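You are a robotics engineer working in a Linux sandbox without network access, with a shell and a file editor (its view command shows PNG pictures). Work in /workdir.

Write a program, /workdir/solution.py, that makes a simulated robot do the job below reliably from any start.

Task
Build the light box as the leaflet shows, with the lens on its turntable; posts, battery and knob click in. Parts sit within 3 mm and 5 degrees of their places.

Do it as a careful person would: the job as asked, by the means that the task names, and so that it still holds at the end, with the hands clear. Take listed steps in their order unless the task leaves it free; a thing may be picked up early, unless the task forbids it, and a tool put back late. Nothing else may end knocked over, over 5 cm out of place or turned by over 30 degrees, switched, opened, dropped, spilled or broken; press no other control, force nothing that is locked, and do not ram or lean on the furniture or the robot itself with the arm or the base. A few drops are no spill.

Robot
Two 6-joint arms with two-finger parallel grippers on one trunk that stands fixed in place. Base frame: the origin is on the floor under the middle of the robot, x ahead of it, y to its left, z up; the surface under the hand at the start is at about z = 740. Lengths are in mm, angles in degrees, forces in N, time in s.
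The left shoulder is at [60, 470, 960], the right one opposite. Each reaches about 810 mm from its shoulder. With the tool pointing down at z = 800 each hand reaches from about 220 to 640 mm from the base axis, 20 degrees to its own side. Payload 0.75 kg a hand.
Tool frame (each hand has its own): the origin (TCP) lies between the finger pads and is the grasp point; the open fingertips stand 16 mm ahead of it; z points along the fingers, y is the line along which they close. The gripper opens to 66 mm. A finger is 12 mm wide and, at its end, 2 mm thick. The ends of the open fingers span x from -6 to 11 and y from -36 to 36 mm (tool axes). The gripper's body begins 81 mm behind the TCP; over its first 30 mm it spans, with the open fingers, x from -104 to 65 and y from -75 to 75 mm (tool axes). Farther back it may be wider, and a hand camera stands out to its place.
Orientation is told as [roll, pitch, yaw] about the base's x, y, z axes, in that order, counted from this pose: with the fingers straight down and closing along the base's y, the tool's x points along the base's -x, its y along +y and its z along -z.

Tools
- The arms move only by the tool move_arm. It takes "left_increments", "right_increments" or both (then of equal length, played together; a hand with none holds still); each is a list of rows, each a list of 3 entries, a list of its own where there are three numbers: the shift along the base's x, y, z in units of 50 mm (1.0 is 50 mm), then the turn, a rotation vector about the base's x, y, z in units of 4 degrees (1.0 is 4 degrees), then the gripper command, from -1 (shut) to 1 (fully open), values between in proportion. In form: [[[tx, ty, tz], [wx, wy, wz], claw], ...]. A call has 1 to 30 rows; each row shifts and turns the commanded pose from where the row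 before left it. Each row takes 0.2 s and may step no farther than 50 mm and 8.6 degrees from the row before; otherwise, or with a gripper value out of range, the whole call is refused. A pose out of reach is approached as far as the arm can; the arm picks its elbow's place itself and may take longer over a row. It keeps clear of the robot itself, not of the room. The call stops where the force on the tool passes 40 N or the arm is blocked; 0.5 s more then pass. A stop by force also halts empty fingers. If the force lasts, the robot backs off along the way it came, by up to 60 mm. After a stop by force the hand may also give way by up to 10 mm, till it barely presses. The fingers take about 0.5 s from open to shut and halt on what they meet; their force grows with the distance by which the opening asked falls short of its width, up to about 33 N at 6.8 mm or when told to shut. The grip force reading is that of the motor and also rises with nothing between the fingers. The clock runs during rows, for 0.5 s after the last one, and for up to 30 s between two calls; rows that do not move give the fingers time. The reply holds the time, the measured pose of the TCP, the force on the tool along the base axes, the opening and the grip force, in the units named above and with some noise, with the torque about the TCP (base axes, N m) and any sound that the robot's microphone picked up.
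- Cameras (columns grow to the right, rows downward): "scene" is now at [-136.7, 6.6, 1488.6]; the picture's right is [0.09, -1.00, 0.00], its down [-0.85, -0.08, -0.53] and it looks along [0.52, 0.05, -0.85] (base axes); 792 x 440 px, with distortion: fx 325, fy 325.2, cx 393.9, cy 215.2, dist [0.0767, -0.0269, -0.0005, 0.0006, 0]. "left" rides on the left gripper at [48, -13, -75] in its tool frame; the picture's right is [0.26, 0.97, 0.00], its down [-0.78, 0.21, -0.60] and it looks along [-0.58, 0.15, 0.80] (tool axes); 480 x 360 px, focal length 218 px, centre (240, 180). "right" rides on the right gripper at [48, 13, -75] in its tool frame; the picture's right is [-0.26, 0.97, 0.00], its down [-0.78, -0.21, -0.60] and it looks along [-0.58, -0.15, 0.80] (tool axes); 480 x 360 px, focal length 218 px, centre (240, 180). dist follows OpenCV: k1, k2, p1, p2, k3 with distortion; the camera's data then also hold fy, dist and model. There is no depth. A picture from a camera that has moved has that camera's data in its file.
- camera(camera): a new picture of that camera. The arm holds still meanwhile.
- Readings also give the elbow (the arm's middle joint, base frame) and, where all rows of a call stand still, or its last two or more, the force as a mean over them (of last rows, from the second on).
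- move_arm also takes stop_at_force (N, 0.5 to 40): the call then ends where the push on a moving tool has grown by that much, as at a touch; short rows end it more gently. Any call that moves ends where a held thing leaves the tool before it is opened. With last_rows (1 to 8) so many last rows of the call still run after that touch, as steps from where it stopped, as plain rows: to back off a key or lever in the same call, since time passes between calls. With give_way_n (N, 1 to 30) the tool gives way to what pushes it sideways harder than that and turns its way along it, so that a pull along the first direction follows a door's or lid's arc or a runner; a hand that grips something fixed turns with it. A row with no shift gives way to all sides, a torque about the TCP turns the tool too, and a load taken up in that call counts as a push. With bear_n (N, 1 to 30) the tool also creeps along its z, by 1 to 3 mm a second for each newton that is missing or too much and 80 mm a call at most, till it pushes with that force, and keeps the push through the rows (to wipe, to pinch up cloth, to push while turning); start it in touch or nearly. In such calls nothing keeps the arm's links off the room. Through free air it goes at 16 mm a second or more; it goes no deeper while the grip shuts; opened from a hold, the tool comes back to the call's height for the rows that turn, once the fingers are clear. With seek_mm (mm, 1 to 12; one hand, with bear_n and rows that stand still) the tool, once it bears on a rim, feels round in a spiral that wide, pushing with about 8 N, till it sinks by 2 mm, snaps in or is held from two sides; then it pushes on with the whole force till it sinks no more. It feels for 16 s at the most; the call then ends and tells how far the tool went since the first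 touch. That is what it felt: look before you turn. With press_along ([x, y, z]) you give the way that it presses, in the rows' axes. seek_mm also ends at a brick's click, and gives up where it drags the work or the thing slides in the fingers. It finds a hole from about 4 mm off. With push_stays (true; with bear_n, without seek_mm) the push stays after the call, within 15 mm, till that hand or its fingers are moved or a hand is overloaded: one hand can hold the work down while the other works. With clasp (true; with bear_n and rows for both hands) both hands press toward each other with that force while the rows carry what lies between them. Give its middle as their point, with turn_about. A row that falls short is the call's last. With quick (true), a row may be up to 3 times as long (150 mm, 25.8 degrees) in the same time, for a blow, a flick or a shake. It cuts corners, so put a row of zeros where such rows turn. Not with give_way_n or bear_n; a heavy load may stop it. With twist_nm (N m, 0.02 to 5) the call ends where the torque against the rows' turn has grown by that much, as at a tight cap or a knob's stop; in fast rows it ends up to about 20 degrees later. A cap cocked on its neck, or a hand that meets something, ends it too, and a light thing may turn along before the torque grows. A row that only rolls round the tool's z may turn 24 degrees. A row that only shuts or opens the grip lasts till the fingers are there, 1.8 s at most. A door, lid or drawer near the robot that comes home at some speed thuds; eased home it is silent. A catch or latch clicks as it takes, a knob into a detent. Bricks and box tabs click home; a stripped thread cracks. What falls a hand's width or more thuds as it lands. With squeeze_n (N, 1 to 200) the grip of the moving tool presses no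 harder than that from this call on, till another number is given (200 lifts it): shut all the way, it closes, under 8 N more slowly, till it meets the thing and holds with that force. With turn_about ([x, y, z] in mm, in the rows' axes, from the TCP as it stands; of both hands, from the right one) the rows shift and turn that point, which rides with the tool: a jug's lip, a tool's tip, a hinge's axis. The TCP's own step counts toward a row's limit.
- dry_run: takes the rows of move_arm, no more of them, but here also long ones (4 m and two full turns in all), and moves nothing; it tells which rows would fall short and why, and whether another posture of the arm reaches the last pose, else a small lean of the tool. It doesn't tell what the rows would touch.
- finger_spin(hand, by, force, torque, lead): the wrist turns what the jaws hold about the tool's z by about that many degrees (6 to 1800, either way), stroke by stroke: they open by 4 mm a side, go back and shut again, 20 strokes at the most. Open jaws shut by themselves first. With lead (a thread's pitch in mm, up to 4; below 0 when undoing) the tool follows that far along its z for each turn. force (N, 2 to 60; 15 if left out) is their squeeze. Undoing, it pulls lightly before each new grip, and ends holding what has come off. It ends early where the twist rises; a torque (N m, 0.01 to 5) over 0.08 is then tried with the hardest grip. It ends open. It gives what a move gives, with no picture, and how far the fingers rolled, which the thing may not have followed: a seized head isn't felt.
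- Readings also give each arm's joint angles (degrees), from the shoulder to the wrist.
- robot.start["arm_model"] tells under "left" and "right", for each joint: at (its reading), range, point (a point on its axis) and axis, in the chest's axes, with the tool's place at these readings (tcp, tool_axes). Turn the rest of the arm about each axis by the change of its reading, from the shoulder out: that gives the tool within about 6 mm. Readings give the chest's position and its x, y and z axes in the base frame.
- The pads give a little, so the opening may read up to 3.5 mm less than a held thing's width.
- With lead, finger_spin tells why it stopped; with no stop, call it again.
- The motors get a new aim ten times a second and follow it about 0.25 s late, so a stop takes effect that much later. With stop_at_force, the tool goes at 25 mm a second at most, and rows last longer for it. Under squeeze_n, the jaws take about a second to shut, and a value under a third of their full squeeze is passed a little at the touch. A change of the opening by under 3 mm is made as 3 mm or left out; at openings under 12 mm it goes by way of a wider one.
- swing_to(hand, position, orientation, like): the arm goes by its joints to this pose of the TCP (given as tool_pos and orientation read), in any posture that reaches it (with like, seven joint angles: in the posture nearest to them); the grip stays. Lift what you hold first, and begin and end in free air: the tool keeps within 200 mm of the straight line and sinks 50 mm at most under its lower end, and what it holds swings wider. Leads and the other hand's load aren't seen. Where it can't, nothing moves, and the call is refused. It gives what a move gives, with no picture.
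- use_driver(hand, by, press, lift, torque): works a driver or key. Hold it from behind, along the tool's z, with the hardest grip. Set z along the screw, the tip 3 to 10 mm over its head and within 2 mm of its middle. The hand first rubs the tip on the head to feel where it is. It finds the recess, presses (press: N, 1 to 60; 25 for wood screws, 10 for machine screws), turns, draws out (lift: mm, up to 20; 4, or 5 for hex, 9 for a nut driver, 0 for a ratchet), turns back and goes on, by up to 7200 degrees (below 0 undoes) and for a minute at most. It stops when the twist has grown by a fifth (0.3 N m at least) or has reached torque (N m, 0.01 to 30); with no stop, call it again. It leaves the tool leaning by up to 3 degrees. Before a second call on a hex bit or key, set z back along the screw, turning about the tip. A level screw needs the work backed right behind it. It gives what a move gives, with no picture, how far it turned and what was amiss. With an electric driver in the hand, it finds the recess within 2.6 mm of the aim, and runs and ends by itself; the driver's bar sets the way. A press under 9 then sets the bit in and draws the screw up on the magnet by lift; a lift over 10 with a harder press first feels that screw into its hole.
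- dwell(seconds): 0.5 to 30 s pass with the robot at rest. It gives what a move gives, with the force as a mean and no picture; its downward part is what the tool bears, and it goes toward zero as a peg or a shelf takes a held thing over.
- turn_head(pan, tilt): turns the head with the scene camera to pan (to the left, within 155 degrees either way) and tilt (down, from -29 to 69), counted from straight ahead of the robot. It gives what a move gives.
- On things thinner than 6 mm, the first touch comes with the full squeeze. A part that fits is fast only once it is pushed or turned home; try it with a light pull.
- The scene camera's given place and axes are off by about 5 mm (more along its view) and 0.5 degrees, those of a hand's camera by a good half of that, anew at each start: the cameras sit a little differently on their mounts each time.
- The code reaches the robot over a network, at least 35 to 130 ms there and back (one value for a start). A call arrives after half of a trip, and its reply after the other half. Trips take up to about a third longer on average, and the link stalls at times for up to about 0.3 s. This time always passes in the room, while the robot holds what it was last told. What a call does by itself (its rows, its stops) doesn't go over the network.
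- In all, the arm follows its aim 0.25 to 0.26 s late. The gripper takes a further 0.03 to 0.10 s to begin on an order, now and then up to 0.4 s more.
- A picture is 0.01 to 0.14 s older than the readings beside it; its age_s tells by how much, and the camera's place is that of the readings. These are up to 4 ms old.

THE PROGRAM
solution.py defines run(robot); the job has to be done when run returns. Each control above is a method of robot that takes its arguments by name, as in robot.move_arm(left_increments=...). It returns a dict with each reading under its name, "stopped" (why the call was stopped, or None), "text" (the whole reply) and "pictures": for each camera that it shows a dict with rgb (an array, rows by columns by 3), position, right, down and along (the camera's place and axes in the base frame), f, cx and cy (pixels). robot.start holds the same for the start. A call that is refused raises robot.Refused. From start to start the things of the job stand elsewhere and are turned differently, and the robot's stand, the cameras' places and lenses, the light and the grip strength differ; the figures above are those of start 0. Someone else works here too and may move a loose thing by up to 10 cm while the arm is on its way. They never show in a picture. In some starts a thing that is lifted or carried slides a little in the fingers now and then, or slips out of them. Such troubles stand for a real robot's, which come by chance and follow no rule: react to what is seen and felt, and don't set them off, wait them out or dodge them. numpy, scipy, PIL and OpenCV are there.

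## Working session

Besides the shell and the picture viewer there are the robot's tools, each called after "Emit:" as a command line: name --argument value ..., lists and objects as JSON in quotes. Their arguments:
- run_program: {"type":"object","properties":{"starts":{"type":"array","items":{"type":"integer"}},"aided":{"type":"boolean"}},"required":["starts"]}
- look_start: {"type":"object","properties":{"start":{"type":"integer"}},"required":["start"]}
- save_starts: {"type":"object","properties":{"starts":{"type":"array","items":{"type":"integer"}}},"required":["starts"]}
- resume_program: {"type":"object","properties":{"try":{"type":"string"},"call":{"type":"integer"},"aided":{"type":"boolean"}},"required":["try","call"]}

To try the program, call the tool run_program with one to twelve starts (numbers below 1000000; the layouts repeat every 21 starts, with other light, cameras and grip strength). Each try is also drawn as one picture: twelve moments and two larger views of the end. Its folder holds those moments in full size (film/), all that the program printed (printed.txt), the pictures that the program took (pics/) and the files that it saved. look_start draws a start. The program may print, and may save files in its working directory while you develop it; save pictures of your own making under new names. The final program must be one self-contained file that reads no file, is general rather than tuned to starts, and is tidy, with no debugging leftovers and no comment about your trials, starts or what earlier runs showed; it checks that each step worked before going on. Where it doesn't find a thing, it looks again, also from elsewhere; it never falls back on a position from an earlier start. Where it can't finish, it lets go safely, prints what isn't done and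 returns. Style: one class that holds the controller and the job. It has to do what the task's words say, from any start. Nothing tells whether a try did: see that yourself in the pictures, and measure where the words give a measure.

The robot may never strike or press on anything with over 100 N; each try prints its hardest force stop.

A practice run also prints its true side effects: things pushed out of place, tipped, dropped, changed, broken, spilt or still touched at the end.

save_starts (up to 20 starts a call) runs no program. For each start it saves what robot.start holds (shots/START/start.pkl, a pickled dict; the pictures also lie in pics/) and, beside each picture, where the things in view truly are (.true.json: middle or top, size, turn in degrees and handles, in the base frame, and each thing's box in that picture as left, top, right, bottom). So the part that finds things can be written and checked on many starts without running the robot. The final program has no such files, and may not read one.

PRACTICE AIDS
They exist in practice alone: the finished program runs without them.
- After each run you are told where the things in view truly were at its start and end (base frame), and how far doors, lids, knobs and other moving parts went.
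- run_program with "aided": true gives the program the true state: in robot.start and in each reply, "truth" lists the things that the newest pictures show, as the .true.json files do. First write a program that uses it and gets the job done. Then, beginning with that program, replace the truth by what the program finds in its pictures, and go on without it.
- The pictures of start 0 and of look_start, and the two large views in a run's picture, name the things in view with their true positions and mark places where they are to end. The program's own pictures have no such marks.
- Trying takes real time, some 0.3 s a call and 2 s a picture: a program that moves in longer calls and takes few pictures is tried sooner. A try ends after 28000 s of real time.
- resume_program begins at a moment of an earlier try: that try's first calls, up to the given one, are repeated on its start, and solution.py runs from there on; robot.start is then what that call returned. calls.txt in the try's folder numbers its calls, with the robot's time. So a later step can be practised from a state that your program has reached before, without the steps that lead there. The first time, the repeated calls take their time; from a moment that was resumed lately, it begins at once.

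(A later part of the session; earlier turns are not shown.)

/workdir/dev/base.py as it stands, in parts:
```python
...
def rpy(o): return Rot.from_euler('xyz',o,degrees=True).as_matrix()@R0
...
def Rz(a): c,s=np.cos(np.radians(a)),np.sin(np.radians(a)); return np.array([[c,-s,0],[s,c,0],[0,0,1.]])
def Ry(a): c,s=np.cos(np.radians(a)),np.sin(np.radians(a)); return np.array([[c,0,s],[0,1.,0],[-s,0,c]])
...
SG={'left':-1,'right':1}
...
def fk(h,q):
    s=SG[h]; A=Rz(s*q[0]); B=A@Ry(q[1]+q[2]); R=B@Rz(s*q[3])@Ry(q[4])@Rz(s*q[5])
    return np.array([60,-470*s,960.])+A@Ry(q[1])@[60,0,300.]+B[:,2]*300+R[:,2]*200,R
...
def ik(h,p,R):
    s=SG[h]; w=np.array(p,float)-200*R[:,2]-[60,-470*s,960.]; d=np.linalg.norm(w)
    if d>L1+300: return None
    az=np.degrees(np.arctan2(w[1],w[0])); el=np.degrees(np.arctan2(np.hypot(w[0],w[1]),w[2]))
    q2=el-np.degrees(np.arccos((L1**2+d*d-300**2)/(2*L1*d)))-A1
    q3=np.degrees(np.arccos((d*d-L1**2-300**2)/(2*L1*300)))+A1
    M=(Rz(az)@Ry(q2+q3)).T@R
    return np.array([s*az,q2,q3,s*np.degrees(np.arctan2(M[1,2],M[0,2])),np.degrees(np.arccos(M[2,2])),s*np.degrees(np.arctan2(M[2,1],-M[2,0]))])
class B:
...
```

```bash
cd /workdir; which gcc g++ cc clang; pip list 2>/dev/null | head -40; sed -n 2,6p runs/005_start0/printed.txt | cut -c1-600; cat > dev/an1.py <<'E'
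import sys; sys.path.insert(0,'dev')
from base import *
np.set_printoptions(precision=2,suppress=True,linewidth=200)
def jac(h,q):
    p,R=fk(h,q); J=np.zeros((6,6))
    for i in range(6):
        d=np.zeros(6); d[i]=1e-3; p2,R2=fk(h,q+d); J[:3,i]=(p2-p)/1e-3*57.296/1000; J[3:,i]=Rot.from_matrix(R2@R.T).as_rotvec()/1e-3*57.296
    return J
L=pickle.load(open('runs/005_start0/log.pkl','rb'))
for e in L:
    if e['kind']=='move' and e['h']=='right' and e['tag'] in('cal',):
        h=e['h']; r=e['r']; qc=ik(h,*e['cmd']); q=np.array(r[h+'_joint angles'])[[0,1,3,4,5,6]]
        tau=jac(h,q).T@np.r_[r[h+'_contact_force'],r[h+'_torque']]
        print(q,'err',q-qc,'tau',tau)
k=0
for e in L:
    if e['kind']=='move' and e['h']=='right' and e['tag'] in('fr',):
        k+=1
        if k%2==0: continue
        h=e['h']; r=e['r']; qc=ik(h,*e['cmd']); q=ik(h,np.array(r[h+'_tool_pos']),rpy(r[h+'_orientation']))
        tau=jac(h,q).T@np.r_[r[h+'_contact_force'],r[h+'_torque']]
        print(e['cmd'][0],np.array(r[h+'_tool_pos'])-e['cmd'][0],'err',q-qc,'tau',tau)
E
python3 dev/an1.py
```

```text
{'stopped': None, 'text': 'every row is in reach', 'every row is in reach': '', 'truth': [{'name': 'backdrop panel', 'centre': [500.0, 185.0, 819.0], 'size': [178.0, 3.0, 137.0], 'yaw': 0.0, 'tilt': 0, 'foot_top_z': [751.0, 888.0]}, {'name': 'diffuser panel', 'centre': [500.0, 245.0, 819.0], 'size': [178.0, 3.0, 137.0], 'yaw': 0.0, 'tilt': 0, 'foot_top_z': [751.0, 888.0]}, {'name': 'diffuser panel', 'centre': [500.0, 305.0, 819.0], 'size': [178.0, 3.0, 137.0], 'yaw': 0.0, 'tilt': 0, 'foot_top_z': [751.0, 888.0]}, {'name': 'turntable', 'centre': [316.0, -245.0, 760.0], 'size': [58.0, 58.0, 24.0
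{'stopped': None, 'text': 'right hand would fall short: row 1 (row 1: the arm is stretched; short by 351.0 mm and 0.0 degrees; no clear posture reaches the last pose from here)', 'right hand would fall short': 'row 1 (row 1: the arm is stretched; short by 351.0 mm and 0.0 degrees; no clear posture reaches the last pose from here)', 'truth': [{'name': 'backdrop panel', 'centre': [500.0, 185.0, 819.0], 'size': [178.0, 3.0, 137.0], 'yaw': 0.0, 'tilt': 0, 'foot_top_z': [751.0, 888.0]}, {'name': 'diffuser panel', 'centre': [500.0, 245.0, 819.0], 'size': [178.0, 3.0, 137.0], 'yaw': 0.0, 'tilt': 0, '
[440. -15. 768.] {'name': 'backdrop panel', 'centre': [500.0, 185.0, 819.0], 'size': [178.0, 3.0, 137.0], 'yaw': 0.0, 'tilt': 0, 'foot_top_z': [751.0, 888.0]}
cal right cmd [324.9 -77.7 904. ] [ -0.  -28.   41.2] got [324.7, -79.9, 902.4] [0.8, -27.4, 40.9] F [1.5, 3.5, 0.2] gap 66.0 t 5.1 
cal right cmd [400.3 -81.5 976.1] [ 0.  -2.5 84.9] got [399.0, -82.2, 976.1] [1.7, -2.5, 84.6] F [-5.5, -5.2, -1.6] gap 66.0 t 7.9 
[ 59.   13.4 108.4 -13.9  32.5  27.9] err [-0.56  0.    0.15  2.07 -0.07 -2.  ] tau [ 0.28 -0.19 -1.22  0.05 -0.58  0.05]
[ 47.7  32.6  58.4   2.8  88.1 -37. ] err [-0.51  0.68 -1.01  1.32  1.42 -0.29] tau [ 0.39  0.55  1.88  0.05  1.36 -0.03]
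[ 48.4  26.   70.1   3.7  80.3 -25.1] err [-0.49  2.14 -1.23  1.08  1.31 -0.85] tau [-0.48  0.   -1.72 -0.2  -1.37 -0.01]
[ 71.   41.9  48.5 -19.9  85.5  78.3] err [ 0.08 -0.5   1.29 -0.16 -0.82 -0.43] tau [-0.86  1.29  2.28  0.16  1.64  0.02]
[ 65.3  22.1  88.8 -17.1  54.9  50. ] err [-0.17  0.9   0.42  0.42 -0.58 -0.59] tau [ 0.67 -0.01 -1.73  0.02 -1.14 -0.02]
[64.6 28.4 56.9 -6.9 88.  46.2] err [ 0.2  -0.28  0.55 -0.1  -0.45  0.04] tau [0.25 0.32 1.55 0.18 1.24 0.  ]
[ 37.4  15.5  91.3  17.1  62.7 -55.1] err [-0.51  1.1  -1.39  0.98  1.71 -0.46] tau [ 0.14 -0.09 -0.6   0.06 -0.45 -0.  ]
[ 47.    8.8  92.2   6.6  67.  -22.6] err [-0.45  1.36 -0.25  1.18  0.46 -0.82] tau [ 0.19  0.42 -0.98  0.16 -0.98  0.01]
[ 64.2  47.3  34.9 -10.6  93.5  69. ] err [-0.05 -0.75  2.   -0.07 -1.65  0.02] tau [-0.49  1.56  2.22  0.07  1.73  0.03]
[ 70.4  43.7  39.3 -15.2  93.7  72.2] err [ 0.22  1.88 -0.34 -0.14 -0.26 -0.09] tau [ 0.57 -0.04 -1.9   0.08 -2.24  0.02]
[54.7 35.3 46.2  0.7 99.3  5.8] err [-0.16  1.22 -0.23  0.74  0.21  0.24] tau [0.42 0.67 0.94 0.13 0.52 0.03]
[57.7 19.9 77.3 -2.1 74.1 17.1] err [-0.55  1.25  0.08  1.11 -0.09 -0.8 ] tau [-0.02  0.02 -1.74  0.03 -1.29  0.01]
[ 73.3  28.5  71.3 -22.1  72.3  73.4] err [-0.09 -0.49  1.13  0.01 -1.06 -0.2 ] tau [-0.51  0.37  1.85  0.2   1.31  0.03]
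[ 51.9  38.7  38.8   0.5 105.1 -16.3] err [-0.39  0.67 -0.81  1.18  0.5   0.28] tau [-0.28  1.13  2.14 -0.14  1.72 -0.01]
[ 38.6  10.5 105.6  22.2  48.1 -50.3] err [-0.58  1.91 -1.32  1.44  2.18 -1.26] tau [ 0.01  0.24 -1.45  0.13 -0.86 -0.04]
[ 47.6  10.9 105.9  10.4  41.6 -21. ] err [-0.71  0.05  0.13  2.13  0.75 -2.13] tau [-0.4   0.24  1.46 -0.15  0.82  0.01]
[ 68.2  26.6  67.  -12.9  77.6  58.1] err [-0.22 -0.57  1.17  0.36 -1.05 -0.46] tau [-0.84  0.48  1.87 -0.04  1.3   0.02]
[ 50.6  44.4  34.9  -0.9 104.7 -35.8] err [-0.35  1.14 -1.97  1.47  1.59  0.09] tau [-0.1   0.63  1.74 -0.01  1.7   0.02]
[ 46.6  25.3  70.5   4.9  80.8 -33.7] err [-0.33  2.15 -1.37  1.12  1.63 -0.64] tau [ 0.07  0.23 -1.85  0.04 -1.57 -0.01]
[ 39.5   4.7 110.1  20.   47.1 -44.6] err [-0.56  1.24 -0.74  1.06  1.61 -1.04] tau [-0.47  0.33 -1.37 -0.04 -0.88 -0.03]
[ 66.1  26.8  80.8 -18.3  60.2  58.4] err [-0.11 -0.45  1.16  0.18 -0.99 -0.53] tau [-0.27  0.12  1.47  0.15  0.95  0.02]
[58.9 45.8 38.  -4.1 93.  52.2] err [-0.11 -0.3   0.98 -0.12 -0.82  0.01] tau [ 0.12  1.12  2.28  0.04  1.97 -0.04]
[ 480. -130. 1000.] [  0.2   1.4 -12.6] err [-0.13  1.31  0.04  0.8  -0.18 -0.59] tau [ 0.43  0.61 -1.44  0.05 -1.13  0.02]
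[ 484. -130. 1000.] [ -2.2   0.6 -10.7] err [-0.08  0.66  0.72  0.94 -0.43 -0.81] tau [ 0.43  0.74  1.01  0.13  0.37 -0.03]
[ 488. -130. 1000.] [-2.1  0.5 -4.8] err [-0.08  0.11  0.6   0.89 -0.36 -0.74] tau [-0.13  1.07  1.51  0.02  0.64 -0.  ]
[ 492. -130. 1000.] [-1.6  0.4 -1.6] err [-0.13 -0.11  0.41  0.93 -0.26 -0.76] tau [-0.03  0.09  1.33 -0.02  0.83 -0.04]
[ 488. -130. 1000.] [ 1.3 -0.6 -3.8] err [-0.46  0.44 -0.1   1.16 -0.03 -1.11] tau [ 0.5   0.06 -0.87  0.14 -0.6   0.01]
[ 484. -130. 1000.] [ 1.8 -0.2 -8.9] err [-0.48  1.02 -0.15  1.21 -0.07 -1.2 ] tau [-0.19 -0.13 -1.15 -0.04 -0.72  0.03]
[ 480. -130. 1000.] [  1.9   0.6 -12.7] err [-0.4   1.5  -0.26  1.13 -0.02 -1.05] tau [ 0.33  0.16 -1.77  0.11 -1.23  0.04]
[ 476. -130. 1000.] [  2.3   0.7 -11.6] err [-0.43  1.53 -0.5   1.18  0.18 -1.13] tau [ 0.35  0.15 -1.62  0.05 -1.12 -0.01]
[ 472. -130. 1000.] [  2.1   1.1 -11.7] err [-0.39  1.55 -0.5   1.16  0.15 -1.07] tau [-0.74  0.49 -1.48 -0.19 -1.09  0.06]
[ 468. -130. 1000.] [  1.6   0.9 -11.3] err [-0.37  1.43 -0.39  1.17  0.15 -1.06] tau [-0.4   0.63 -1.17 -0.14 -0.93 -0.01]
[ 472. -130. 1000.] [-1.8  1.  -9.9] err [-0.08  0.74  0.46  0.99 -0.28 -0.85] tau [0.06 1.37 1.38 0.06 0.46 0.  ]
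[ 476. -130. 1000.] [-1.9  0.4 -5.5] err [-0.11  0.21  0.55  0.95 -0.34 -0.81] tau [ 0.28  0.43  1.07  0.07  0.5  -0.03]
[ 480. -130. 1000.] [-2.2  0.8 -0.9] err [-0.05 -0.22  0.48  0.93 -0.33 -0.79] tau [-0.44  0.25  1.68 -0.12  1.03 -0.05]
[ 480. -126. 1000.] [ 0.1 -1.3 -1.4] err [-0.46 -0.09  0.34  1.21 -0.28 -1.15] tau [-0.38  0.36  1.5  -0.03  0.85  0.02]
[ 480. -122. 1000.] [ 0.1 -1.3 -2. ] err [-0.46 -0.07  0.43  1.19 -0.39 -1.12] tau [-0.35  0.07  1.14 -0.04  0.71  0.02]
[ 480. -118. 1000.] [-0.1 -1.8 -1.1] err [-0.48 -0.21  0.46  1.21 -0.3  -1.16] tau [-0.49  0.53  1.97 -0.02  1.14  0.02]
[ 480. -122. 1000.] [-0.5  1.8 -2.7] err [-0.1   0.38 -0.18  0.99  0.02 -0.78] tau [-0.18 -0.46 -0.81 -0.11 -0.31 -0.02]
[ 480. -126. 1000.] [-0.4  2.1 -7.2] err [-0.09  0.81 -0.09  0.99 -0.09 -0.81] tau [ 0.07 -0.16 -1.37 -0.06 -0.85 -0.02]
[ 480. -130. 1000.] [  0.3   2.2 -11. ] err [-0.12  1.29 -0.21  0.97 -0.04 -0.8 ] tau [-0.26  0.44 -1.33 -0.16 -0.98 -0.03]
[ 480. -134. 1000.] [  0.5   2.  -11.6] err [-0.14  1.38 -0.25  0.94  0.02 -0.89] tau [ 0.79  0.04 -1.75  0.16 -1.19 -0.01]
[ 480. -138. 1000.] [  0.3   2.  -12.5] err [-0.12  1.44 -0.19  0.94  0.01 -0.87] tau [ 0.44 -0.   -1.87  0.03 -1.24 -0.02]
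[ 480. -142. 1000.] [  0.    1.9 -11.7] err [-0.13  1.35 -0.19  1.01  0.1  -0.85] tau [-0.47  0.24 -1.66 -0.21 -1.13 -0.01]
[ 480. -138. 1000.] [ 0.1 -0.9 -9.7] err [-0.42  0.78  0.36  1.19 -0.23 -1.13] tau [-0.01  0.52  0.75  0.08  0.27  0.03]
[ 480. -134. 1000.] [ 0.  -1.6 -6.2] err [-0.5   0.32  0.5   1.28 -0.33 -1.28] tau [-0.27  0.59  1.33  0.03  0.68  0.04]
[ 480. -130. 1000.] [-0.4 -1.4 -1.4] err [-0.43 -0.17  0.46  1.2  -0.31 -1.12] tau [-0.43  0.48  1.86  0.02  1.09  0.02]
[ 480. -130. 1004.] [ 0.3 -1.  -1.9] err [-0.41  0.01  0.29  1.04 -0.29 -0.98] tau [-0.81  0.73  1.88 -0.13  1.    0.05]
[ 480. -130. 1008.] [ 0.  -0.9 -3.7] err [-0.38  0.14  0.38  1.06 -0.31 -0.95] tau [-0.05  0.54  1.13  0.06  0.54  0.05]
[ 480. -130. 1012.] [ 0.7 -0.9 -4.5] err [-0.4   0.27  0.33  0.93 -0.37 -0.86] tau [-0.17  0.16  0.59 -0.03  0.29 -0.01]
[ 480. -130. 1008.] [ 1.2  0.1 -0.5] err [-0.37  0.24 -0.32  1.04  0.1  -0.98] tau [ 0.17 -0.57 -0.43  0.04 -0.04  0.02]
[ 480. -130. 1004.] [ 0.7 -0.2  0.4] err [-0.35  0.04 -0.17  1.02  0.05 -0.96] tau [ 0.16 -0.77 -0.71  0.05 -0.17  0.03]
[ 480. -130. 1000.] [0.9 0.3 1.8] err [-0.37 -0.04 -0.26  1.19 -0.02 -1.2 ] tau [-0.44 -1.   -0.9  -0.12 -0.23  0.03]
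[ 480. -130.  996.] [0.9 0.5 2.4] err [-0.35 -0.09 -0.26  1.16 -0.06 -1.17] tau [ 0.28 -1.27 -1.11  0.06 -0.27  0.03]
[ 480. -130.  992.] [0.8 0.3 2.5] err [-0.36 -0.14 -0.21  1.18 -0.07 -1.2 ] tau [ 0.26 -1.14 -0.73  0.08 -0.08  0.01]
[ 480. -130.  988.] [0.6 0.6 2.4] err [-0.33 -0.14 -0.19  1.23 -0.1  -1.15] tau [-0.36 -0.93 -0.79 -0.09 -0.16  0.02]
[ 480. -130.  992.] [-0.1 -0.2 -2.5] err [-0.36  0.07  0.31  1.23 -0.41 -1.18] tau [ 0.01  0.04  0.64  0.01  0.36 -0.03]
[ 480. -130.  996.] [-0.7 -1.1 -5.8] err [-0.36  0.22  0.6   1.11 -0.42 -0.96] tau [-0.07  0.53  1.33  0.05  0.65  0.02]
[ 480. -130. 1000.] [-0.2 -0.8 -6.9] err [-0.34  0.42  0.47  0.98 -0.37 -0.84] tau [0.4  0.48 1.31 0.16 0.65 0.01]which: no gcc in (/usr/local/sbin:/usr/local/bin:/usr/sbin:/usr/bin:/sbin:/bin)
which: no g++ in (/usr/local/sbin:/usr/local/bin:/usr/sbin:/usr/bin:/sbin:/bin)
which: no cc in (/usr/local/sbin:/usr/local/bin:/usr/sbin:/usr/bin:/sbin:/bin)
which: no clang in (/usr/local/sbin:/usr/local/bin:/usr/sbin:/usr/bin:/sbin:/bin)
```

```bash
cd /workdir; cat > dev/eng.py <<'E'
import numpy as np, cv2
from types import SimpleNamespace as NS
EYE=np.eye(4)
def rotv(w): return cv2.Rodrigues(np.radians(np.asarray(w,float)))[0]
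def vrot(R): return np.degrees(cv2.Rodrigues(np.ascontiguousarray(R))[0].ravel())
def pose(p=(0,0,0),R=np.eye(3)):
    T=np.eye(4); T[:3,:3]=R; T[:3,3]=p; return T
def twist(x): return pose(x[:3],rotv(x[3:6]))
def inv(T): return pose(-T[:3,:3].T@T[:3,3],T[:3,:3].T)
def put(T,P): return np.asarray(P,float)@T[:3,:3].T+T[:3,3]
def unit(v): v=np.asarray(v,float); return v/np.maximum(np.linalg.norm(v,axis=-1,keepdims=True),1e-9)
# an edge row: point(3) tangent(3) normalA(3) normalB(3) polarity(1; +1 = face A brighter than what lies across the edge)
def line(a,b,A,B,pol=0,step=4.,n=None,trim=0.):
    a,b=np.array(a,float),np.array(b,float); L=np.linalg.norm(b-a); d=(b-a)/L
    n=n or max(2,int(round((L-2*trim)/step))); t=trim+(np.arange(n)+.5)/n*(L-2*trim)
    return np.hstack([a+t[:,None]*d,np.tile(np.r_[d,A,B,pol],(n,1))])
def rect(x0,x1,y0,y1,z,pol=0,hole=False,**k):
    c=[(x0,y0,z),(x1,y0,z),(x1,y1,z),(x0,y1,z)]; N=np.array([(0,-1,0),(1,0,0),(0,1,0),(-1,0,0)])*(-1 if hole else 1)
    return np.vstack([line(c[i],c[(i+1)%4],(0,0,1),N[i],pol,**k) for i in range(4)])
def project(v,C):
    z=np.maximum(C[...,2],1.); x,y=C[...,0]/z,C[...,1]/z
    if v.dist is not None:
        k1,k2,p1,p2,k3=v.dist; r=x*x+y*y; g=1+r*(k1+r*(k2+r*k3))
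        x,y=x*g+2*p1*x*y+p2*(r+2*x*x),y*g+p1*(r+2*y*y)+2*p2*x*y
    return np.stack([v.f*x+v.cx,v.fy*y+v.cy],-1)
def view(pic,off=-0.5):
    img=cv2.GaussianBlur(pic['rgb'].astype(np.float32),(0,0),0.6)
    T=pose(pic['position'],np.array([pic['right'],pic['down'],pic['along']]).T); u,_,w=np.linalg.svd(T[:3,:3]); T[:3,:3]=u@w
    return NS(rgb=pic['rgb'],img=img,T=T,f=pic['f'],fy=pic.get('fy',pic['f']),cx=pic['cx']+off,cy=pic['cy']+off,dist=pic.get('dist'),free=np.ones(img.shape[:2],bool))
def sample(img,uv):
    s=uv.shape[:-1]; m=uv.reshape(s[0],-1,2).astype(np.float32)
    return cv2.remap(img,m,None,cv2.INTER_LINEAR,borderMode=cv2.BORDER_REPLICATE).reshape(*s,-1)
def visible(v,T,E):
    """edge rows that face the camera and lie in the free part of the picture, with pixel and normal (toward face A)"""
    C=put(T,E[:,:3]); eye=inv(T)[:3,3]-E[:,:3]; e=unit(eye)
    ok=((np.sum(e*E[:,6:9],1)>0.05)|(np.sum(e*E[:,9:12],1)>0.05))&(C[:,2]>15)
    uv=project(v,C); H,W=v.free.shape
    ok&=(uv[:,0]>3)&(uv[:,0]<W-4)&(uv[:,1]>3)&(uv[:,1]<H-4)
    ok[ok]=v.free[np.round(uv[ok,1]).astype(int),np.round(uv[ok,0]).astype(int)]
    E,uv=E[ok],uv[ok]
    t=unit(project(v,put(T,E[:,:3]+.2*E[:,3:6]))-uv); n=np.stack([-t[:,1],t[:,0]],1)
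    inn=project(v,put(T,E[:,:3]-.2*E[:,9:12]))-uv
    n*=np.where(np.sum(n*inn,1)<0,-1,1)[:,None]
    return E,uv,n
def seek(v,uv,n,pol,reach,floor=2.):
    s=np.arange(-reach-1,reach+1.01,.5); t=np.stack([n[:,1],-n[:,0]],1)
    g=uv[:,None,None]+s[None,:,None,None]*n[:,None,None]+np.array([-1.,0,1])[None,None,:,None]*t[:,None,None]
    prof=sample(v.img,g).mean(2); d=prof[:,2:]-prof[:,:-2]; s=s[1:-1]
    G=np.where(pol[:,None]==0,np.sqrt((d*d).mean(2)),pol[:,None]*d.mean(2))
    peak=(G[:,1:-1]>=G[:,:-2])&(G[:,1:-1]>G[:,2:])&(G[:,1:-1]>floor)
    sc=np.where(peak,np.sqrt(np.maximum(G[:,1:-1],0))*np.exp(-.5*(s[1:-1]/(.8*reach))**2),0)
    k=sc.argmax(1); i=np.arange(len(k)); a,b,c=G[i,k],G[i,k+1],G[i,k+2]
    off=s[k+1]+.25*(a-c)/np.minimum(a-2*b+c,-1e-6)
    ok=sc[i,k]>0
    return np.where(ok,off,0),np.where(ok,b,0)
def fit(terms,x,sigma,reaches=(6,4,3,2,2),mean=None):
    x=np.array(x,float); mean=x.copy() if mean is None else mean; W0=np.diag(1/np.asarray(sigma,float)**2)
    for reach in reaches:
        H=W0.copy(); g=W0@(mean-x); stats=[]; obs=[]
        for v,E,f in terms:
            T=f(x); E,uv,n=visible(v,T,E)
            if len(E)==0: stats.append((0,0,0)); continue
            off,G=seek(v,uv,n,E[:,12],reach)
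            J=np.zeros((len(E),len(x)))
            for k in range(len(x)):
                d=np.zeros(len(x)); d[k]=.01; T2=f(x+d)
                if np.abs(T2-T).max()>0: J[:,k]=np.sum((project(v,put(T2,E[:,:3]))-uv)*n,1)/.01
            obs.append((J,off,np.minimum(G/10,1)))
            stats.append((len(E),np.mean((G>0)&(abs(off)<1)),np.sqrt(np.mean(off[G>0]**2)) if (G>0).any() else 9))
        if not obs: break
        J,r,w0=[np.concatenate(a) for a in zip(*obs)]; dx=np.zeros(len(x))
        for c in (reach*.6,reach*.4,reach*.25,reach*.25):
            w=w0/(1+((r-J@dx)/c)**2)**2/.7**2
            Hs=H+J.T@(J*w[:,None]); dx=np.linalg.solve(Hs,g+J.T@(w*r))
        x+=dx
    return x,stats,np.linalg.inv(Hs) if obs else None
def sweep(v,E,T,span=8,step=1.,blur=2.5):
    """best turn of the camera for edge rows E at T (camera<-body)"""
    E,uv,n=visible(v,T,E); C=put(T,E[:,:3])
    g=cv2.GaussianBlur(v.img.mean(2),(0,0),blur); gr=np.dstack([cv2.Sobel(g,-1,1,0),cv2.Sobel(g,-1,0,1)])/8*v.free[...,None]
    a=np.arange(-span,span+.01,step); W=np.array([(x,y,z) for x in a for y in a for z in a[::2]])
    from scipy.spatial.transform import Rotation
    Rs=Rotation.from_rotvec(np.radians(W)).as_matrix()
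    q=project(v,np.einsum('kij,nj->kni',Rs,C)); d=np.sum(sample(gr,q)*n,2); d=np.where(E[:,12]==0,abs(d),d*E[:,12])
    sc=np.clip(d,-2,6).mean(1); k=sc.argmax()
    return pose(R=Rs[k])@T,sc[k]
def draw(v,items,sc=2):
    im=cv2.resize(v.rgb[...,::-1],None,fx=sc,fy=sc,interpolation=cv2.INTER_CUBIC)
    for i,(E,T) in enumerate(items):
        _,uv,_=visible(v,T,E)
        for u in uv: cv2.circle(im,tuple(np.round((u*sc+(sc-1)/2)*8).astype(int)),5,[(0,0,255),(0,255,0),(255,0,255),(255,255,0)][i%4],-1,cv2.LINE_AA,3)
    return im
E
cat > dev/an2.py <<'E'
import sys; sys.path.insert(0,'dev')
from base import *
from eng import *
np.set_printoptions(precision=2,suppress=True,linewidth=200)
def deck(a=110,b=96,c=6): return np.vstack([rect(-a,a,-a,a,0,1,step=6)]+[rect(x-c,x+c,y-c,y+c,0,1,True,n=3,trim=1.5) for x in(-b,b) for y in(-b,b)])
out={}
for s,D in ((0,(440,-15)),(2,(490,-65)),(8,(440,-115))):
    L=[e for e in pickle.load(open(f'runs/005_start{s}/log.pkl','rb')) if e['kind']=='shot']
    TD=pose([*D,768]); ims=[]
    for h in SG:
        S=[e for e in L if e['h']==h]
        mx=np.percentile([e['pic']['rgb'].mean(2) for e in S],80,axis=0); m=cv2.dilate((mx<75).astype(np.uint8),np.ones((7,7)))>0
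        for e in S:
            v=view(e['pic']); v.free=~m
            T,sc=sweep(v,deck()[::2],inv(v.T)@TD)
            x,st,cov=fit([(v,deck(),lambda x:T@twist(x))],np.zeros(6),[20,20,20,5,5,5],(8,6,4,3,2,2))
            T=T@twist(x); Tc=TD@inv(T); Tt=pose(e['r'][h+'_tool_pos'],rpy(e['r'][h+'_orientation']))
            true=Tc@inv(v.T)@Tt
            q=ik(h,Tt[:3,3],Tt[:3,:3])
            if s==0: print(h,'%.1f'%sc,np.round(st[0],2),'dp',true[:3,3]-Tt[:3,3],'dw',vrot(true[:3,:3]@Tt[:3,:3].T),'q',q.round(0),'sd',np.sqrt(np.diag(cov))[3:])
            out.setdefault((s,h),[]).append(dict(v=v,T=T,Tt=Tt,true=true,q=q,st=st[0],TD=TD,cov=cov,cmd=e['cmd'][h],r=e['r']))
            ims.append(draw(v,[(deck(),T)],1)[::-1,::-1])
    if s==0: cv2.imwrite('pics/a.png',np.vstack([np.hstack(ims[i:i+16:4]) for i in (0,1,26)]))
pickle.dump(out,open('dev/cal.pkl','wb'))
E
time python3 dev/an2.py
```

```text
left 5.6 [174.     0.94   0.4 ] dp [-1.98  6.8   2.37] dw [ 0.2   3.22 -1.69] q [ 67.  47.  38. -14.  89.  66.] sd [0.22 0.11 0.09]
left 4.8 [185.     0.97   0.31] dp [0.06 6.32 3.52] dw [-1.27  2.2  -1.73] q [ 45.  15.  85.   9.  68. -34.] sd [0.15 0.23 0.09]
left 5.4 [161.     0.93   0.43] dp [-1.8   7.41  2.85] dw [-0.29  2.92 -1.5 ] q [61. 35. 61. -7. 74. 38.] sd [0.32 0.12 0.08]
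left 4.6 [169.     0.93   0.43] dp [1.18 6.86 4.67] dw [-1.03  3.09 -2.37] q [ 51.  48.  34.   1.  99. -38.] sd [0.16 0.27 0.07]
left 5.1 [161.     0.95   0.38] dp [-1.15  7.76  2.22] dw [-0.02  2.75 -1.09] q [63. 25. 78. -9. 64. 34.] sd [0.29 0.13 0.09]
left 5.0 [164.     0.95   0.4 ] dp [-1.73  7.72  3.53] dw [-0.48  3.03 -1.84] q [60. 38. 53. -5. 83. 34.] sd [0.37 0.14 0.08]
left 4.8 [184.     0.97   0.32] dp [1.52 5.13 4.62] dw [-1.71  1.78 -1.69] q [ 37.  14.  91.  19.  64. -57.] sd [0.12 0.21 0.11]
left 5.3 [186.     0.97   0.34] dp [-0.35  6.67  3.09] dw [-0.98  2.44 -1.71] q [ 51.  13.  85.   5.  69. -17.] sd [0.19 0.22 0.09]
left 4.9 [135.     0.98   0.27] dp [-0.62  6.87  3.41] dw [-0.83  2.52 -1.53] q [53. 32. 69.  2. 69. -7.] sd [0.17 0.26 0.08]
left 4.6 [164.     0.96   0.4 ] dp [0.06 8.23 1.27] dw [ 0.02  2.34 -0.74] q [61. 20. 92. -9. 50. 24.] sd [0.26 0.13 0.07]
left 5.3 [186.     0.97   0.31] dp [-0.    7.15  4.2 ] dw [-1.03  2.72 -2.26] q [ 50.  25.  61.   3.  90. -24.] sd [0.21 0.29 0.09]
left 5.3 [186.     0.98   0.31] dp [-0.32  9.22 -0.14] dw [ 1.23  2.63 -0.28] q [ 79.  27.  78. -30.  66.  79.] sd [0.18 0.1  0.11]
left 5.3 [163.     0.94   0.39] dp [-1.6   7.61  2.24] dw [ 0.03  2.77 -1.2 ] q [ 64.  28.  73. -10.  67.  40.] sd [0.3  0.12 0.09]
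left 5.0 [145.     0.92   0.49] dp [-1.47  7.39  3.02] dw [-0.44  2.93 -1.52] q [59. 38. 60. -5. 74. 31.] sd [0.34 0.12 0.08]
left 4.7 [139.     0.96   0.4 ] dp [-0.46  6.98  3.9 ] dw [-0.94  2.69 -1.69] q [ 52.  34.  64.   2.  76. -13.] sd [0.16 0.25 0.08]
left 4.9 [174.     0.95   0.34] dp [1.18 7.61 4.76] dw [-1.11  2.97 -2.65] q [ 49.  40.  36.   2. 104. -40.] sd [0.21 0.35 0.09]
left 5.0 [154.     0.94   0.5 ] dp [-0.7   7.81  1.19] dw [ 0.32  2.57 -0.73] q [ 63.  29.  79. -15.  56.  43.] sd [0.26 0.1  0.08]
left 5.5 [169.     0.95   0.43] dp [-1.09  8.19  4.16] dw [-0.8   3.09 -2.11] q [58. 40. 46. -2. 90. 24.] sd [0.44 0.17 0.08]
left 5.2 [162.     0.96   0.34] dp [-0.82  8.7   1.16] dw [ 0.4   2.58 -0.74] q [ 68.  20.  87. -16.  58.  45.] sd [0.26 0.13 0.11]
left 5.5 [160.     0.92   0.41] dp [-1.02  8.44  0.92] dw [ 0.42  2.65 -0.73] q [ 67.  29.  76. -18.  62.  55.] sd [0.24 0.1  0.1 ]
left 4.9 [178.     0.96   0.36] dp [-1.3   7.97  0.31] dw [ 1.15  3.1  -0.65] q [ 77.  42.  55. -29.  79.  83.] sd [0.17 0.09 0.1 ]
left 4.9 [178.     0.96   0.34] dp [-0.37  6.73  3.66] dw [-0.99  2.55 -1.69] q [ 51.  22.  77.   4.  72. -17.] sd [0.17 0.23 0.08]
right 5.5 [158.     0.97   0.41] dp [ 3.06  1.02 -1.35] dw [-2.51 -1.98  4.85] q [ 59.  13. 109. -14.  32.  28.] sd [0.16 0.13 0.09]
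right 5.4 [180.     0.95   0.43] dp [ 3.36 -0.27 -3.62] dw [-0.88 -1.19  4.68] q [ 48.  32.  59.   3.  88. -37.] sd [0.17 0.27 0.08]
right 5.4 [182.     0.96   0.41] dp [ 4.2  -0.51 -3.73] dw [-1.05 -1.18  4.85] q [ 48.  26.  70.   4.  80. -25.] sd [0.17 0.24 0.08]
right 5.8 [183.     0.96   0.4 ] dp [ 3.34 -1.13 -1.48] dw [-2.18 -0.85  4.47] q [ 71.  42.  49. -20.  85.  78.] sd [0.21 0.12 0.09]
right 5.6 [164.     0.95   0.44] dp [ 3.92 -0.44 -1.97] dw [-2.17 -1.46  4.95] q [ 65.  22.  89. -17.  55.  50.] sd [0.25 0.11 0.09]
right 5.7 [174.     0.99   0.33] dp [ 4.26 -2.08 -2.79] dw [-1.36 -1.21  4.59] q [65. 28. 57. -7. 88. 46.] sd [0.37 0.16 0.11]
right 5.5 [183.     0.99   0.37] dp [ 2.42  0.29 -4.06] dw [-1.24 -2.1   4.81] q [ 37.  15.  91.  17.  63. -55.] sd [0.12 0.23 0.1 ]
right 5.3 [189.     0.97   0.37] dp [ 4.98 -0.37 -3.59] dw [-1.41 -1.66  4.87] q [ 47.   9.  92.   7.  67. -23.] sd [0.18 0.23 0.09]
right 5.8 [172.     0.95   0.45] dp [ 3.27 -1.38 -2.15] dw [-1.64 -0.88  4.45] q [ 64.  47.  35. -11.  93.  69.] sd [0.25 0.14 0.09]
right 5.7 [187.     0.98   0.37] dp [ 3.46 -1.03 -1.97] dw [-1.89 -0.84  4.41] q [ 70.  44.  39. -15.  94.  72.] sd [0.24 0.13 0.1 ]
right 5.6 [169.     0.96   0.37] dp [ 4.91 -1.07 -3.5 ] dw [-0.81 -0.75  4.54] q [55. 35. 46.  1. 99.  6.] sd [0.3  0.29 0.09]
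right 5.4 [176.     0.96   0.39] dp [ 4.74  0.06 -2.47] dw [-1.6  -1.29  4.76] q [58. 20. 77. -2. 74. 17.] sd [0.27 0.19 0.09]
right 5.4 [178.     0.97   0.37] dp [ 3.74 -0.73 -1.35] dw [-2.26 -1.21  4.63] q [ 73.  28.  71. -22.  72.  73.] sd [0.23 0.11 0.12]
right 5.8 [182.     0.97   0.38] dp [ 4.2   0.07 -3.5 ] dw [-0.84 -0.69  4.44] q [ 52.  38.  39.   1. 105. -16.] sd [0.27 0.29 0.09]
right 5.4 [184.     0.96   0.43] dp [ 2.27  0.5  -3.8 ] dw [-1.46 -2.31  4.89] q [ 39.  10. 106.  22.  48. -50.] sd [0.11 0.19 0.09]
right 5.2 [146.     0.96   0.49] dp [ 3.28  0.29 -3.28] dw [-1.79 -2.21  4.93] q [ 48.  11. 106.  11.  42. -21.] sd [0.15 0.21 0.11]
right 5.4 [172.     0.97   0.36] dp [ 4.25 -2.37 -1.83] dw [-1.62 -1.22  4.72] q [ 68.  27.  67. -13.  78.  58.] sd [0.31 0.13 0.12]
right 5.7 [182.     0.95   0.4 ] dp [ 2.67  0.22 -3.53] dw [-0.72 -0.78  4.38] q [ 51.  44.  35.  -1. 105. -36.] sd [0.21 0.28 0.07]
right 5.4 [184.     0.97   0.39] dp [ 3.54 -0.02 -4.05] dw [-1.02 -1.29  4.76] q [ 47.  25.  71.   5.  81. -34.] sd [0.17 0.26 0.08]
right 5.4 [186.     0.97   0.41] dp [ 3.29  0.6  -3.38] dw [-1.65 -2.21  4.89] q [ 40.   5. 110.  20.  47. -44.] sd [0.12 0.2  0.1 ]
right 5.5 [169.     0.93   0.45] dp [ 3.63 -0.9  -1.59] dw [-2.19 -1.32  4.87] q [ 66.  27.  81. -18.  60.  59.] sd [0.24 0.1  0.09]
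right 5.5 [165.     0.88   0.56] dp [ 4.09 -1.63 -2.8 ] dw [-1.17 -0.83  4.59] q [59. 46. 38. -4. 93. 52.] sd [0.31 0.15 0.09]
real	0m6.550s
user	0m5.526s
sys	0m1.148s
```

View /workdir/pics/a.png

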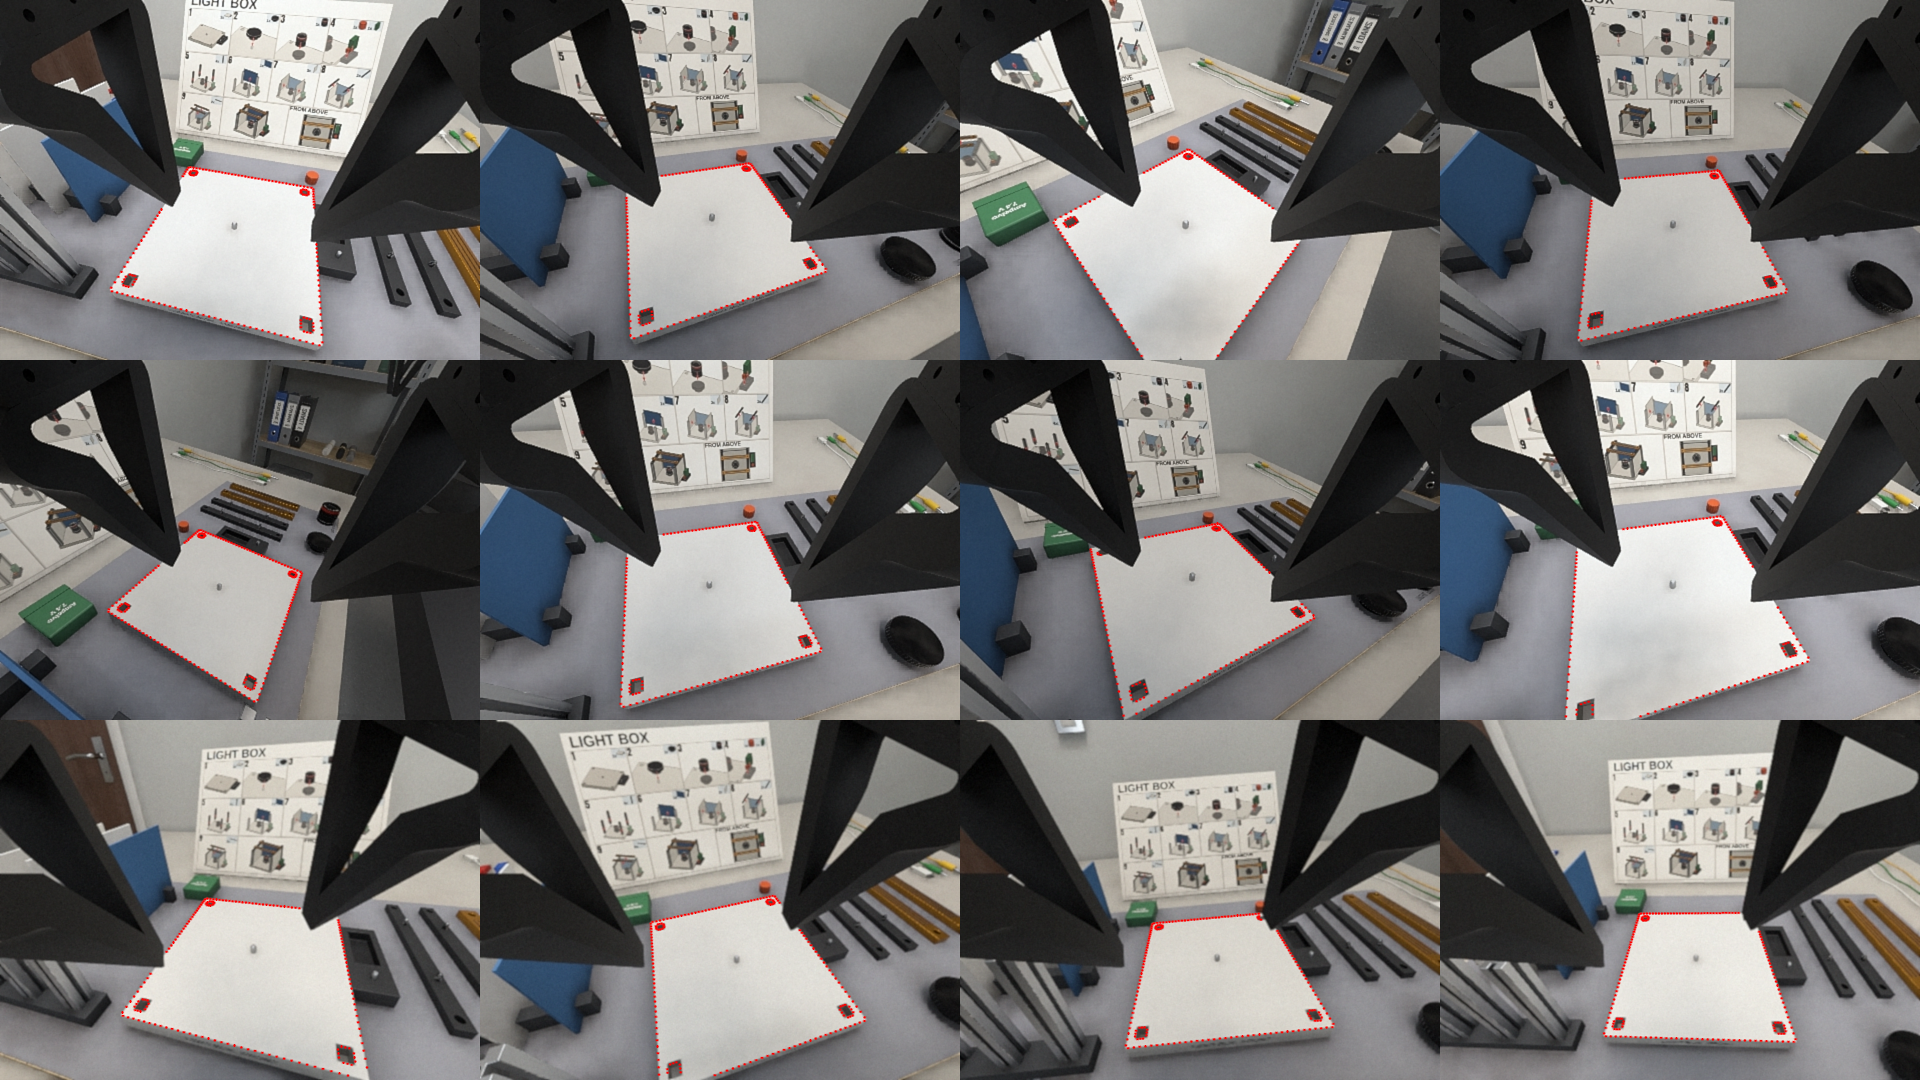

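```bash
cd /workdir; cat > dev/an3.py <<'E'
import sys; sys.path.insert(0,'dev')
from base import *
from eng import *
from scipy.optimize import least_squares
np.set_printoptions(precision=2,suppress=True,linewidth=200)
out=pickle.load(open('dev/cal.pkl','rb'))
def deck(a=110,b=96,c=6): return np.vstack([rect(-a,a,-a,a,0,1,step=6)]+[rect(x-c,x+c,y-c,y+c,0,1,True,n=3,trim=1.5) for x in(-b,b) for y in(-b,b)])
for b,c,off in [(96,6,-.5),(96,6.3,-.5),(96,6.6,-.5),(97,6.3,-.5),(95,6.3,-.5),(96.5,6.3,-.5),(96,6.3,0)]:
    r=[]
    for k,S in out.items():
        for e in S[::3]:
            v=e['v']; v.cx=240+off; v.cy=180+off
            x,st,cov=fit([(v,deck(110,b,c),lambda x:e['T']@twist(x))],np.zeros(6),[20,20,20,5,5,5],(2,2,2)); r.append(st[0][2])
    print(b,c,off,np.mean(r))
E
python3 dev/an3.py
```

```text
96 6 -0.5 0.38125990990215747
96 6.3 -0.5 0.3611515571127615
96 6.6 -0.5 0.37094711097494343
97 6.3 -0.5 0.6569394637184137
95 6.3 -0.5 0.185458451917326
96.5 6.3 -0.5 0.5185581811430547
96 6.3 0 0.36315033554455844
```

```bash
cd /workdir; sed -i 's/for b,c,off in .*/for b,c,off in [(95,6,-.5),(95,6.3,-.5),(95,6.6,-.5),(94.7,6.3,-.5),(95.3,6.3,-.5),(95,6.45,-.5)]:/' dev/an3.py; python3 dev/an3.py; sed -i 's/b=96,c=6)/b=95,c=6.3)/' dev/an2.py; python3 dev/an2.py >/dev/null; cat > dev/an4.py <<'E'
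import sys; sys.path.insert(0,'dev')
from base import *
from eng import *
from scipy.optimize import least_squares
np.set_printoptions(precision=2,suppress=True,linewidth=200)
out=pickle.load(open('dev/cal.pkl','rb'))
def grav(h,q):
    def U(q):
        s=SG[h]; A=Rz(s*q[0]); B=A@Ry(q[1]+q[2]); R=B@Rz(s*q[3])@Ry(q[4])@Rz(s*q[5])
        e=A@Ry(q[1])@[60,0,300.]; w=e+B[:,2]*300
        return (0.8*e[2]*.7+0.8*(e[2]+w[2])/2+0.9*(w[2]+R[2,2]*90))*9.81/1000
    return np.array([(U(q+d*1e-3)-U(q))/1e-3*57.3 for d in np.eye(6)])
for k,S in out.items():
    h=k[1]
    for e in S:
        e['g']=grav(h,e['q']); e['dir']=np.sign(np.array(ik(h,*e['cmd']))-e['q'])
    for name in ('off','off+mount','off+mount+grav','off+mount+grav+z','off+mount+grav+z+scale'):
        def res(x):
            r=[]
            for e in S:
                q=e['q']+x[:6]+('grav' in name)*x[12:18]*e['g']+('scale' in name)*x[19:25]*(e['q']-[55,25,70,0,70,0])/100
                Tt=pose(*fk(h,q)); M=inv(e['Tt'])@e['v'].T
                Tc=Tt@twist(x[6:12]*('mount' in name))@M
                D=inv(e['T'])@inv(Tc)@pose([0,0,x[18]*('z' in name)])@e['TD']
                d=np.r_[D[:3,3],vrot(D[:3,:3])]
                r.append(np.linalg.cholesky(np.linalg.inv(e['cov'])).T@d)
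            return np.r_[np.concatenate(r),x[:6]/10,x[6:9]/5,x[9:12]/1,x[12:]/5]
        s=least_squares(res,np.zeros(25))
        r=s.fun[:6*len(S)].reshape(-1,6)
        print(k,name,'rms',np.sqrt((r**2).mean(0)),'\n    off',s.x[:6],'mount',s.x[6:12],'grav',s.x[12:18],'z',s.x[18].round(2),s.x[19:]) if name!='off' else None
E
python3 dev/an4.py
```

```text
95 6 -0.5 0.2230610571799708
95 6.3 -0.5 0.185458451917326
95 6.6 -0.5 0.20441436762850687
94.7 6.3 -0.5 0.226324034152678
95.3 6.3 -0.5 0.19546239669899723
95 6.45 -0.5 0.1883113573829871
(0, 'left') off+mount rms [1.77 1.82 0.71 1.62 1.36 1.08] 
    off [-1.   -0.18 -0.25  2.52  1.36 -2.79] mount [ 2.23  1.91 -1.33  0.35  0.24  0.03] grav [0. 0. 0. 0. 0. 0.] z 0.0 [0. 0. 0. 0. 0. 0.]
(0, 'left') off+mount+grav rms [1.91 1.52 0.69 1.57 1.45 1.02] 
    off [-1.   -0.2  -0.67  2.51  1.38 -2.81] mount [ 2.2   1.87 -1.12  0.35  0.21  0.03] grav [-0.    0.   -0.11 -0.12  0.08  0.  ] z 0.0 [0. 0. 0. 0. 0. 0.]
(0, 'left') off+mount+grav+z rms [1.9  1.52 0.69 1.58 1.44 1.03] 
    off [-1.   -0.2  -0.67  2.51  1.38 -2.8 ] mount [ 2.21  1.87 -1.06  0.35  0.21  0.03] grav [ 0.    0.   -0.11 -0.13  0.08 -0.  ] z -0.11 [0. 0. 0. 0. 0. 0.]
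(0, 'left') off+mount+grav+z+scale rms [1.73 1.51 0.71 1.65 1.26 0.73] 
    off [-0.99  0.26 -1.33  2.5   1.31 -2.81] mount [ 2.75  2.08 -2.68  0.41  0.21  0.02] grav [ 0.    0.02 -0.24  0.6   0.12 -0.  ] z -0.5 [-0.58  0.35  0.25 -0.82  0.33 -0.01]
(0, 'right') off+mount rms [1.42 2.04 1.49 0.33 0.53 0.64] 
    off [ 0.34  0.04  0.28 -1.32 -0.31 -4.34] mount [-2.05 -2.2   1.96 -0.    0.28 -0.03] grav [0. 0. 0. 0. 0. 0.] z 0.0 [0. 0. 0. 0. 0. 0.]
(0, 'right') off+mount+grav rms [1.47 1.77 0.69 0.38 0.39 0.27] 
    off [ 0.3   0.32  0.04 -1.3  -0.14 -4.38] mount [-1.68 -1.86  2.15  0.04  0.2  -0.05] grav [ 0.    0.02 -0.   -0.15 -0.22  0.  ] z 0.0 [0. 0. 0. 0. 0. 0.]
(0, 'right') off+mount+grav+z rms [1.42 1.77 0.69 0.35 0.43 0.29] 
    off [ 0.3   0.36  0.09 -1.3  -0.19 -4.39] mount [-1.56 -1.87  2.82  0.05  0.17 -0.04] grav [ 0.    0.02  0.01 -0.25 -0.27  0.  ] z -1.14 [0. 0. 0. 0. 0. 0.]
(0, 'right') off+mount+grav+z+scale rms [1.33 1.49 0.75 0.39 0.37 0.18] 
    off [ 0.31 -0.79  0.25 -1.31  0.01 -4.39] mount [-1.69 -1.99  1.12  0.01  0.22 -0.04] grav [ 0.   -0.13  0.11 -0.03  0.    0.  ] z 1.21 [-0.05 -1.3   0.14  0.    0.01 -0.05]
(2, 'left') off+mount rms [2.32 3.49 1.6  1.46 2.35 1.89] 
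    off [-0.46  0.47 -0.68  2.85 -1.45  2.36] mount [ 4.49 -2.37 -1.22  0.08 -0.45 -0.02] grav [0. 0. 0. 0. 0. 0.] z 0.0 [0. 0. 0. 0. 0. 0.]
(2, 'left') off+mount+grav rms [2.22 3.58 1.03 1.24 1.93 1.19] 
    off [-0.36 -0.56 -0.78  2.76 -1.62  2.47] mount [ 3.84 -1.76  0.66  0.11 -0.37 -0.02] grav [ 0.   -0.05 -0.2  -0.22  0.89  0.  ] z 0.0 [0. 0. 0. 0. 0. 0.]
(2, 'left') off+mount+grav+z rms [2.24 3.58 1.01 1.26 1.94 1.17] 
    off [-0.36 -0.53 -0.8   2.76 -1.64  2.47] mount [ 3.93 -1.74  1.09  0.11 -0.39 -0.02] grav [ 0.   -0.05 -0.21 -0.3   0.85 -0.  ] z -0.69 [0. 0. 0. 0. 0. 0.]
(2, 'left') off+mount+grav+z+scale rms [1.54 1.64 1.12 1.3  1.19 1.06] 
    off [-0.37  0.23  0.91  2.7  -1.53  2.49] mount [ 2.72 -2.54  3.89  0.08 -0.55 -0.03] grav [-0.    0.12  0.17  3.67 -0.44 -0.  ] z 2.81 [ 0.49 -0.01 -1.97 -6.22 -1.7  -0.2 ]
(2, 'right') off+mount rms [2.26 1.86 2.25 1.71 1.09 0.98] 
    off [-0.87  0.25 -0.13  2.86 -0.79 -6.28] mount [ 1.77  0.34 -1.35  0.05 -0.36 -0.06] grav [0. 0. 0. 0. 0. 0.] z 0.0 [0. 0. 0. 0. 0. 0.]
(2, 'right') off+mount+grav rms [1.69 1.3  0.96 1.27 0.86 0.6 ] 
    off [-0.82 -0.34  0.61  2.81 -1.02 -6.22] mount [ 1.08  0.03 -0.74  0.04 -0.29 -0.06] grav [ 0.   -0.04  0.08 -0.18  0.34  0.  ] z 0.0 [0. 0. 0. 0. 0. 0.]
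(2, 'right') off+mount+grav+z rms [1.59 1.3  0.93 1.23 0.83 0.68] 
    off [-0.82 -0.42  0.5   2.82 -0.91 -6.23] mount [ 0.72  0.01 -2.49  0.03 -0.22 -0.06] grav [ 0.   -0.04  0.07  0.05  0.5   0.  ] z 2.81 [0. 0. 0. 0. 0. 0.]
(2, 'right') off+mount+grav+z+scale rms [1.22 1.28 0.64 0.91 0.56 0.62] 
    off [-0.74  0.28  1.01  2.78 -1.14 -6.18] mount [ 0.27 -0.03  1.01  0.04 -0.24 -0.07] grav [-0.    0.1   0.08 -0.01  0.11 -0.  ] z -0.02 [ 0.66  1.05 -0.34 -0.15 -0.26  0.19]
(8, 'left') off+mount rms [2.11 2.15 1.   0.77 1.18 1.19] 
    off [-1.01 -0.38  0.51  1.79  1.46  0.74] mount [-4.29  1.03  5.82  0.07  0.36 -0.  ] grav [0. 0. 0. 0. 0. 0.] z 0.0 [0. 0. 0. 0. 0. 0.]
(8, 'left') off+mount+grav rms [2.18 1.97 1.   0.72 1.26 1.11] 
    off [-1.01 -0.27  0.48  1.79  1.53  0.72] mount [-4.27  1.04  5.76  0.07  0.33 -0.01] grav [-0.    0.01 -0.   -0.05  0.24  0.  ] z 0.0 [0. 0. 0. 0. 0. 0.]
(8, 'left') off+mount+grav+z rms [2.19 1.97 1.   0.72 1.26 1.1 ] 
    off [-1.02 -0.27  0.47  1.79  1.53  0.73] mount [-4.28  1.04  5.69  0.07  0.33 -0.01] grav [-0.    0.01 -0.   -0.04  0.24  0.  ] z 0.11 [0. 0. 0. 0. 0. 0.]
(8, 'left') off+mount+grav+z+scale rms [1.39 1.24 1.03 0.91 0.69 0.64] 
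    off [-0.98 -0.03  0.15  1.86  1.44  0.65] mount [-3.32  1.31 -1.6   0.12  0.66 -0.02] grav [-0.   -0.03  0.03 -2.43  1.24  0.  ] z 3.79 [-1.37  0.11  0.87  4.47  0.74 -0.09]
(8, 'right') off+mount rms [2.14 1.82 1.89 1.56 1.36 0.52] 
    off [ 0.63  0.45 -0.36 -1.05 -0.97 -0.32] mount [-0.88 -0.06  3.02 -0.07 -0.26 -0.  ] grav [0. 0. 0. 0. 0. 0.] z 0.0 [0. 0. 0. 0. 0. 0.]
(8, 'right') off+mount+grav rms [1.38 1.45 1.06 1.31 1.12 0.56] 
    off [ 0.64  0.07 -0.17 -1.07 -1.06 -0.32] mount [-1.3  -0.06  3.2  -0.11 -0.22  0.  ] grav [-0.   -0.04 -0.   -0.27  0.01  0.  ] z 0.0 [0. 0. 0. 0. 0. 0.]
(8, 'right') off+mount+grav+z rms [1.34 1.51 1.05 1.3  1.06 0.58] 
    off [ 0.63  0.01 -0.18 -1.07 -1.02 -0.31] mount [-1.45 -0.06  2.55 -0.11 -0.19 -0.01] grav [-0.   -0.04  0.   -0.18  0.08  0.  ] z 1.13 [0. 0. 0. 0. 0. 0.]
(8, 'right') off+mount+grav+z+scale rms [1.26 1.29 0.88 1.02 0.95 0.74] 
    off [ 0.66  0.25  0.44 -1.07 -1.24 -0.34] mount [-1.81  0.08  3.84 -0.08 -0.18  0.01] grav [ 0.    0.02  0.06 -0.41  0.11 -0.  ] z -0.66 [ 0.4   0.03 -0.42  0.4  -0.34  0.24]
```

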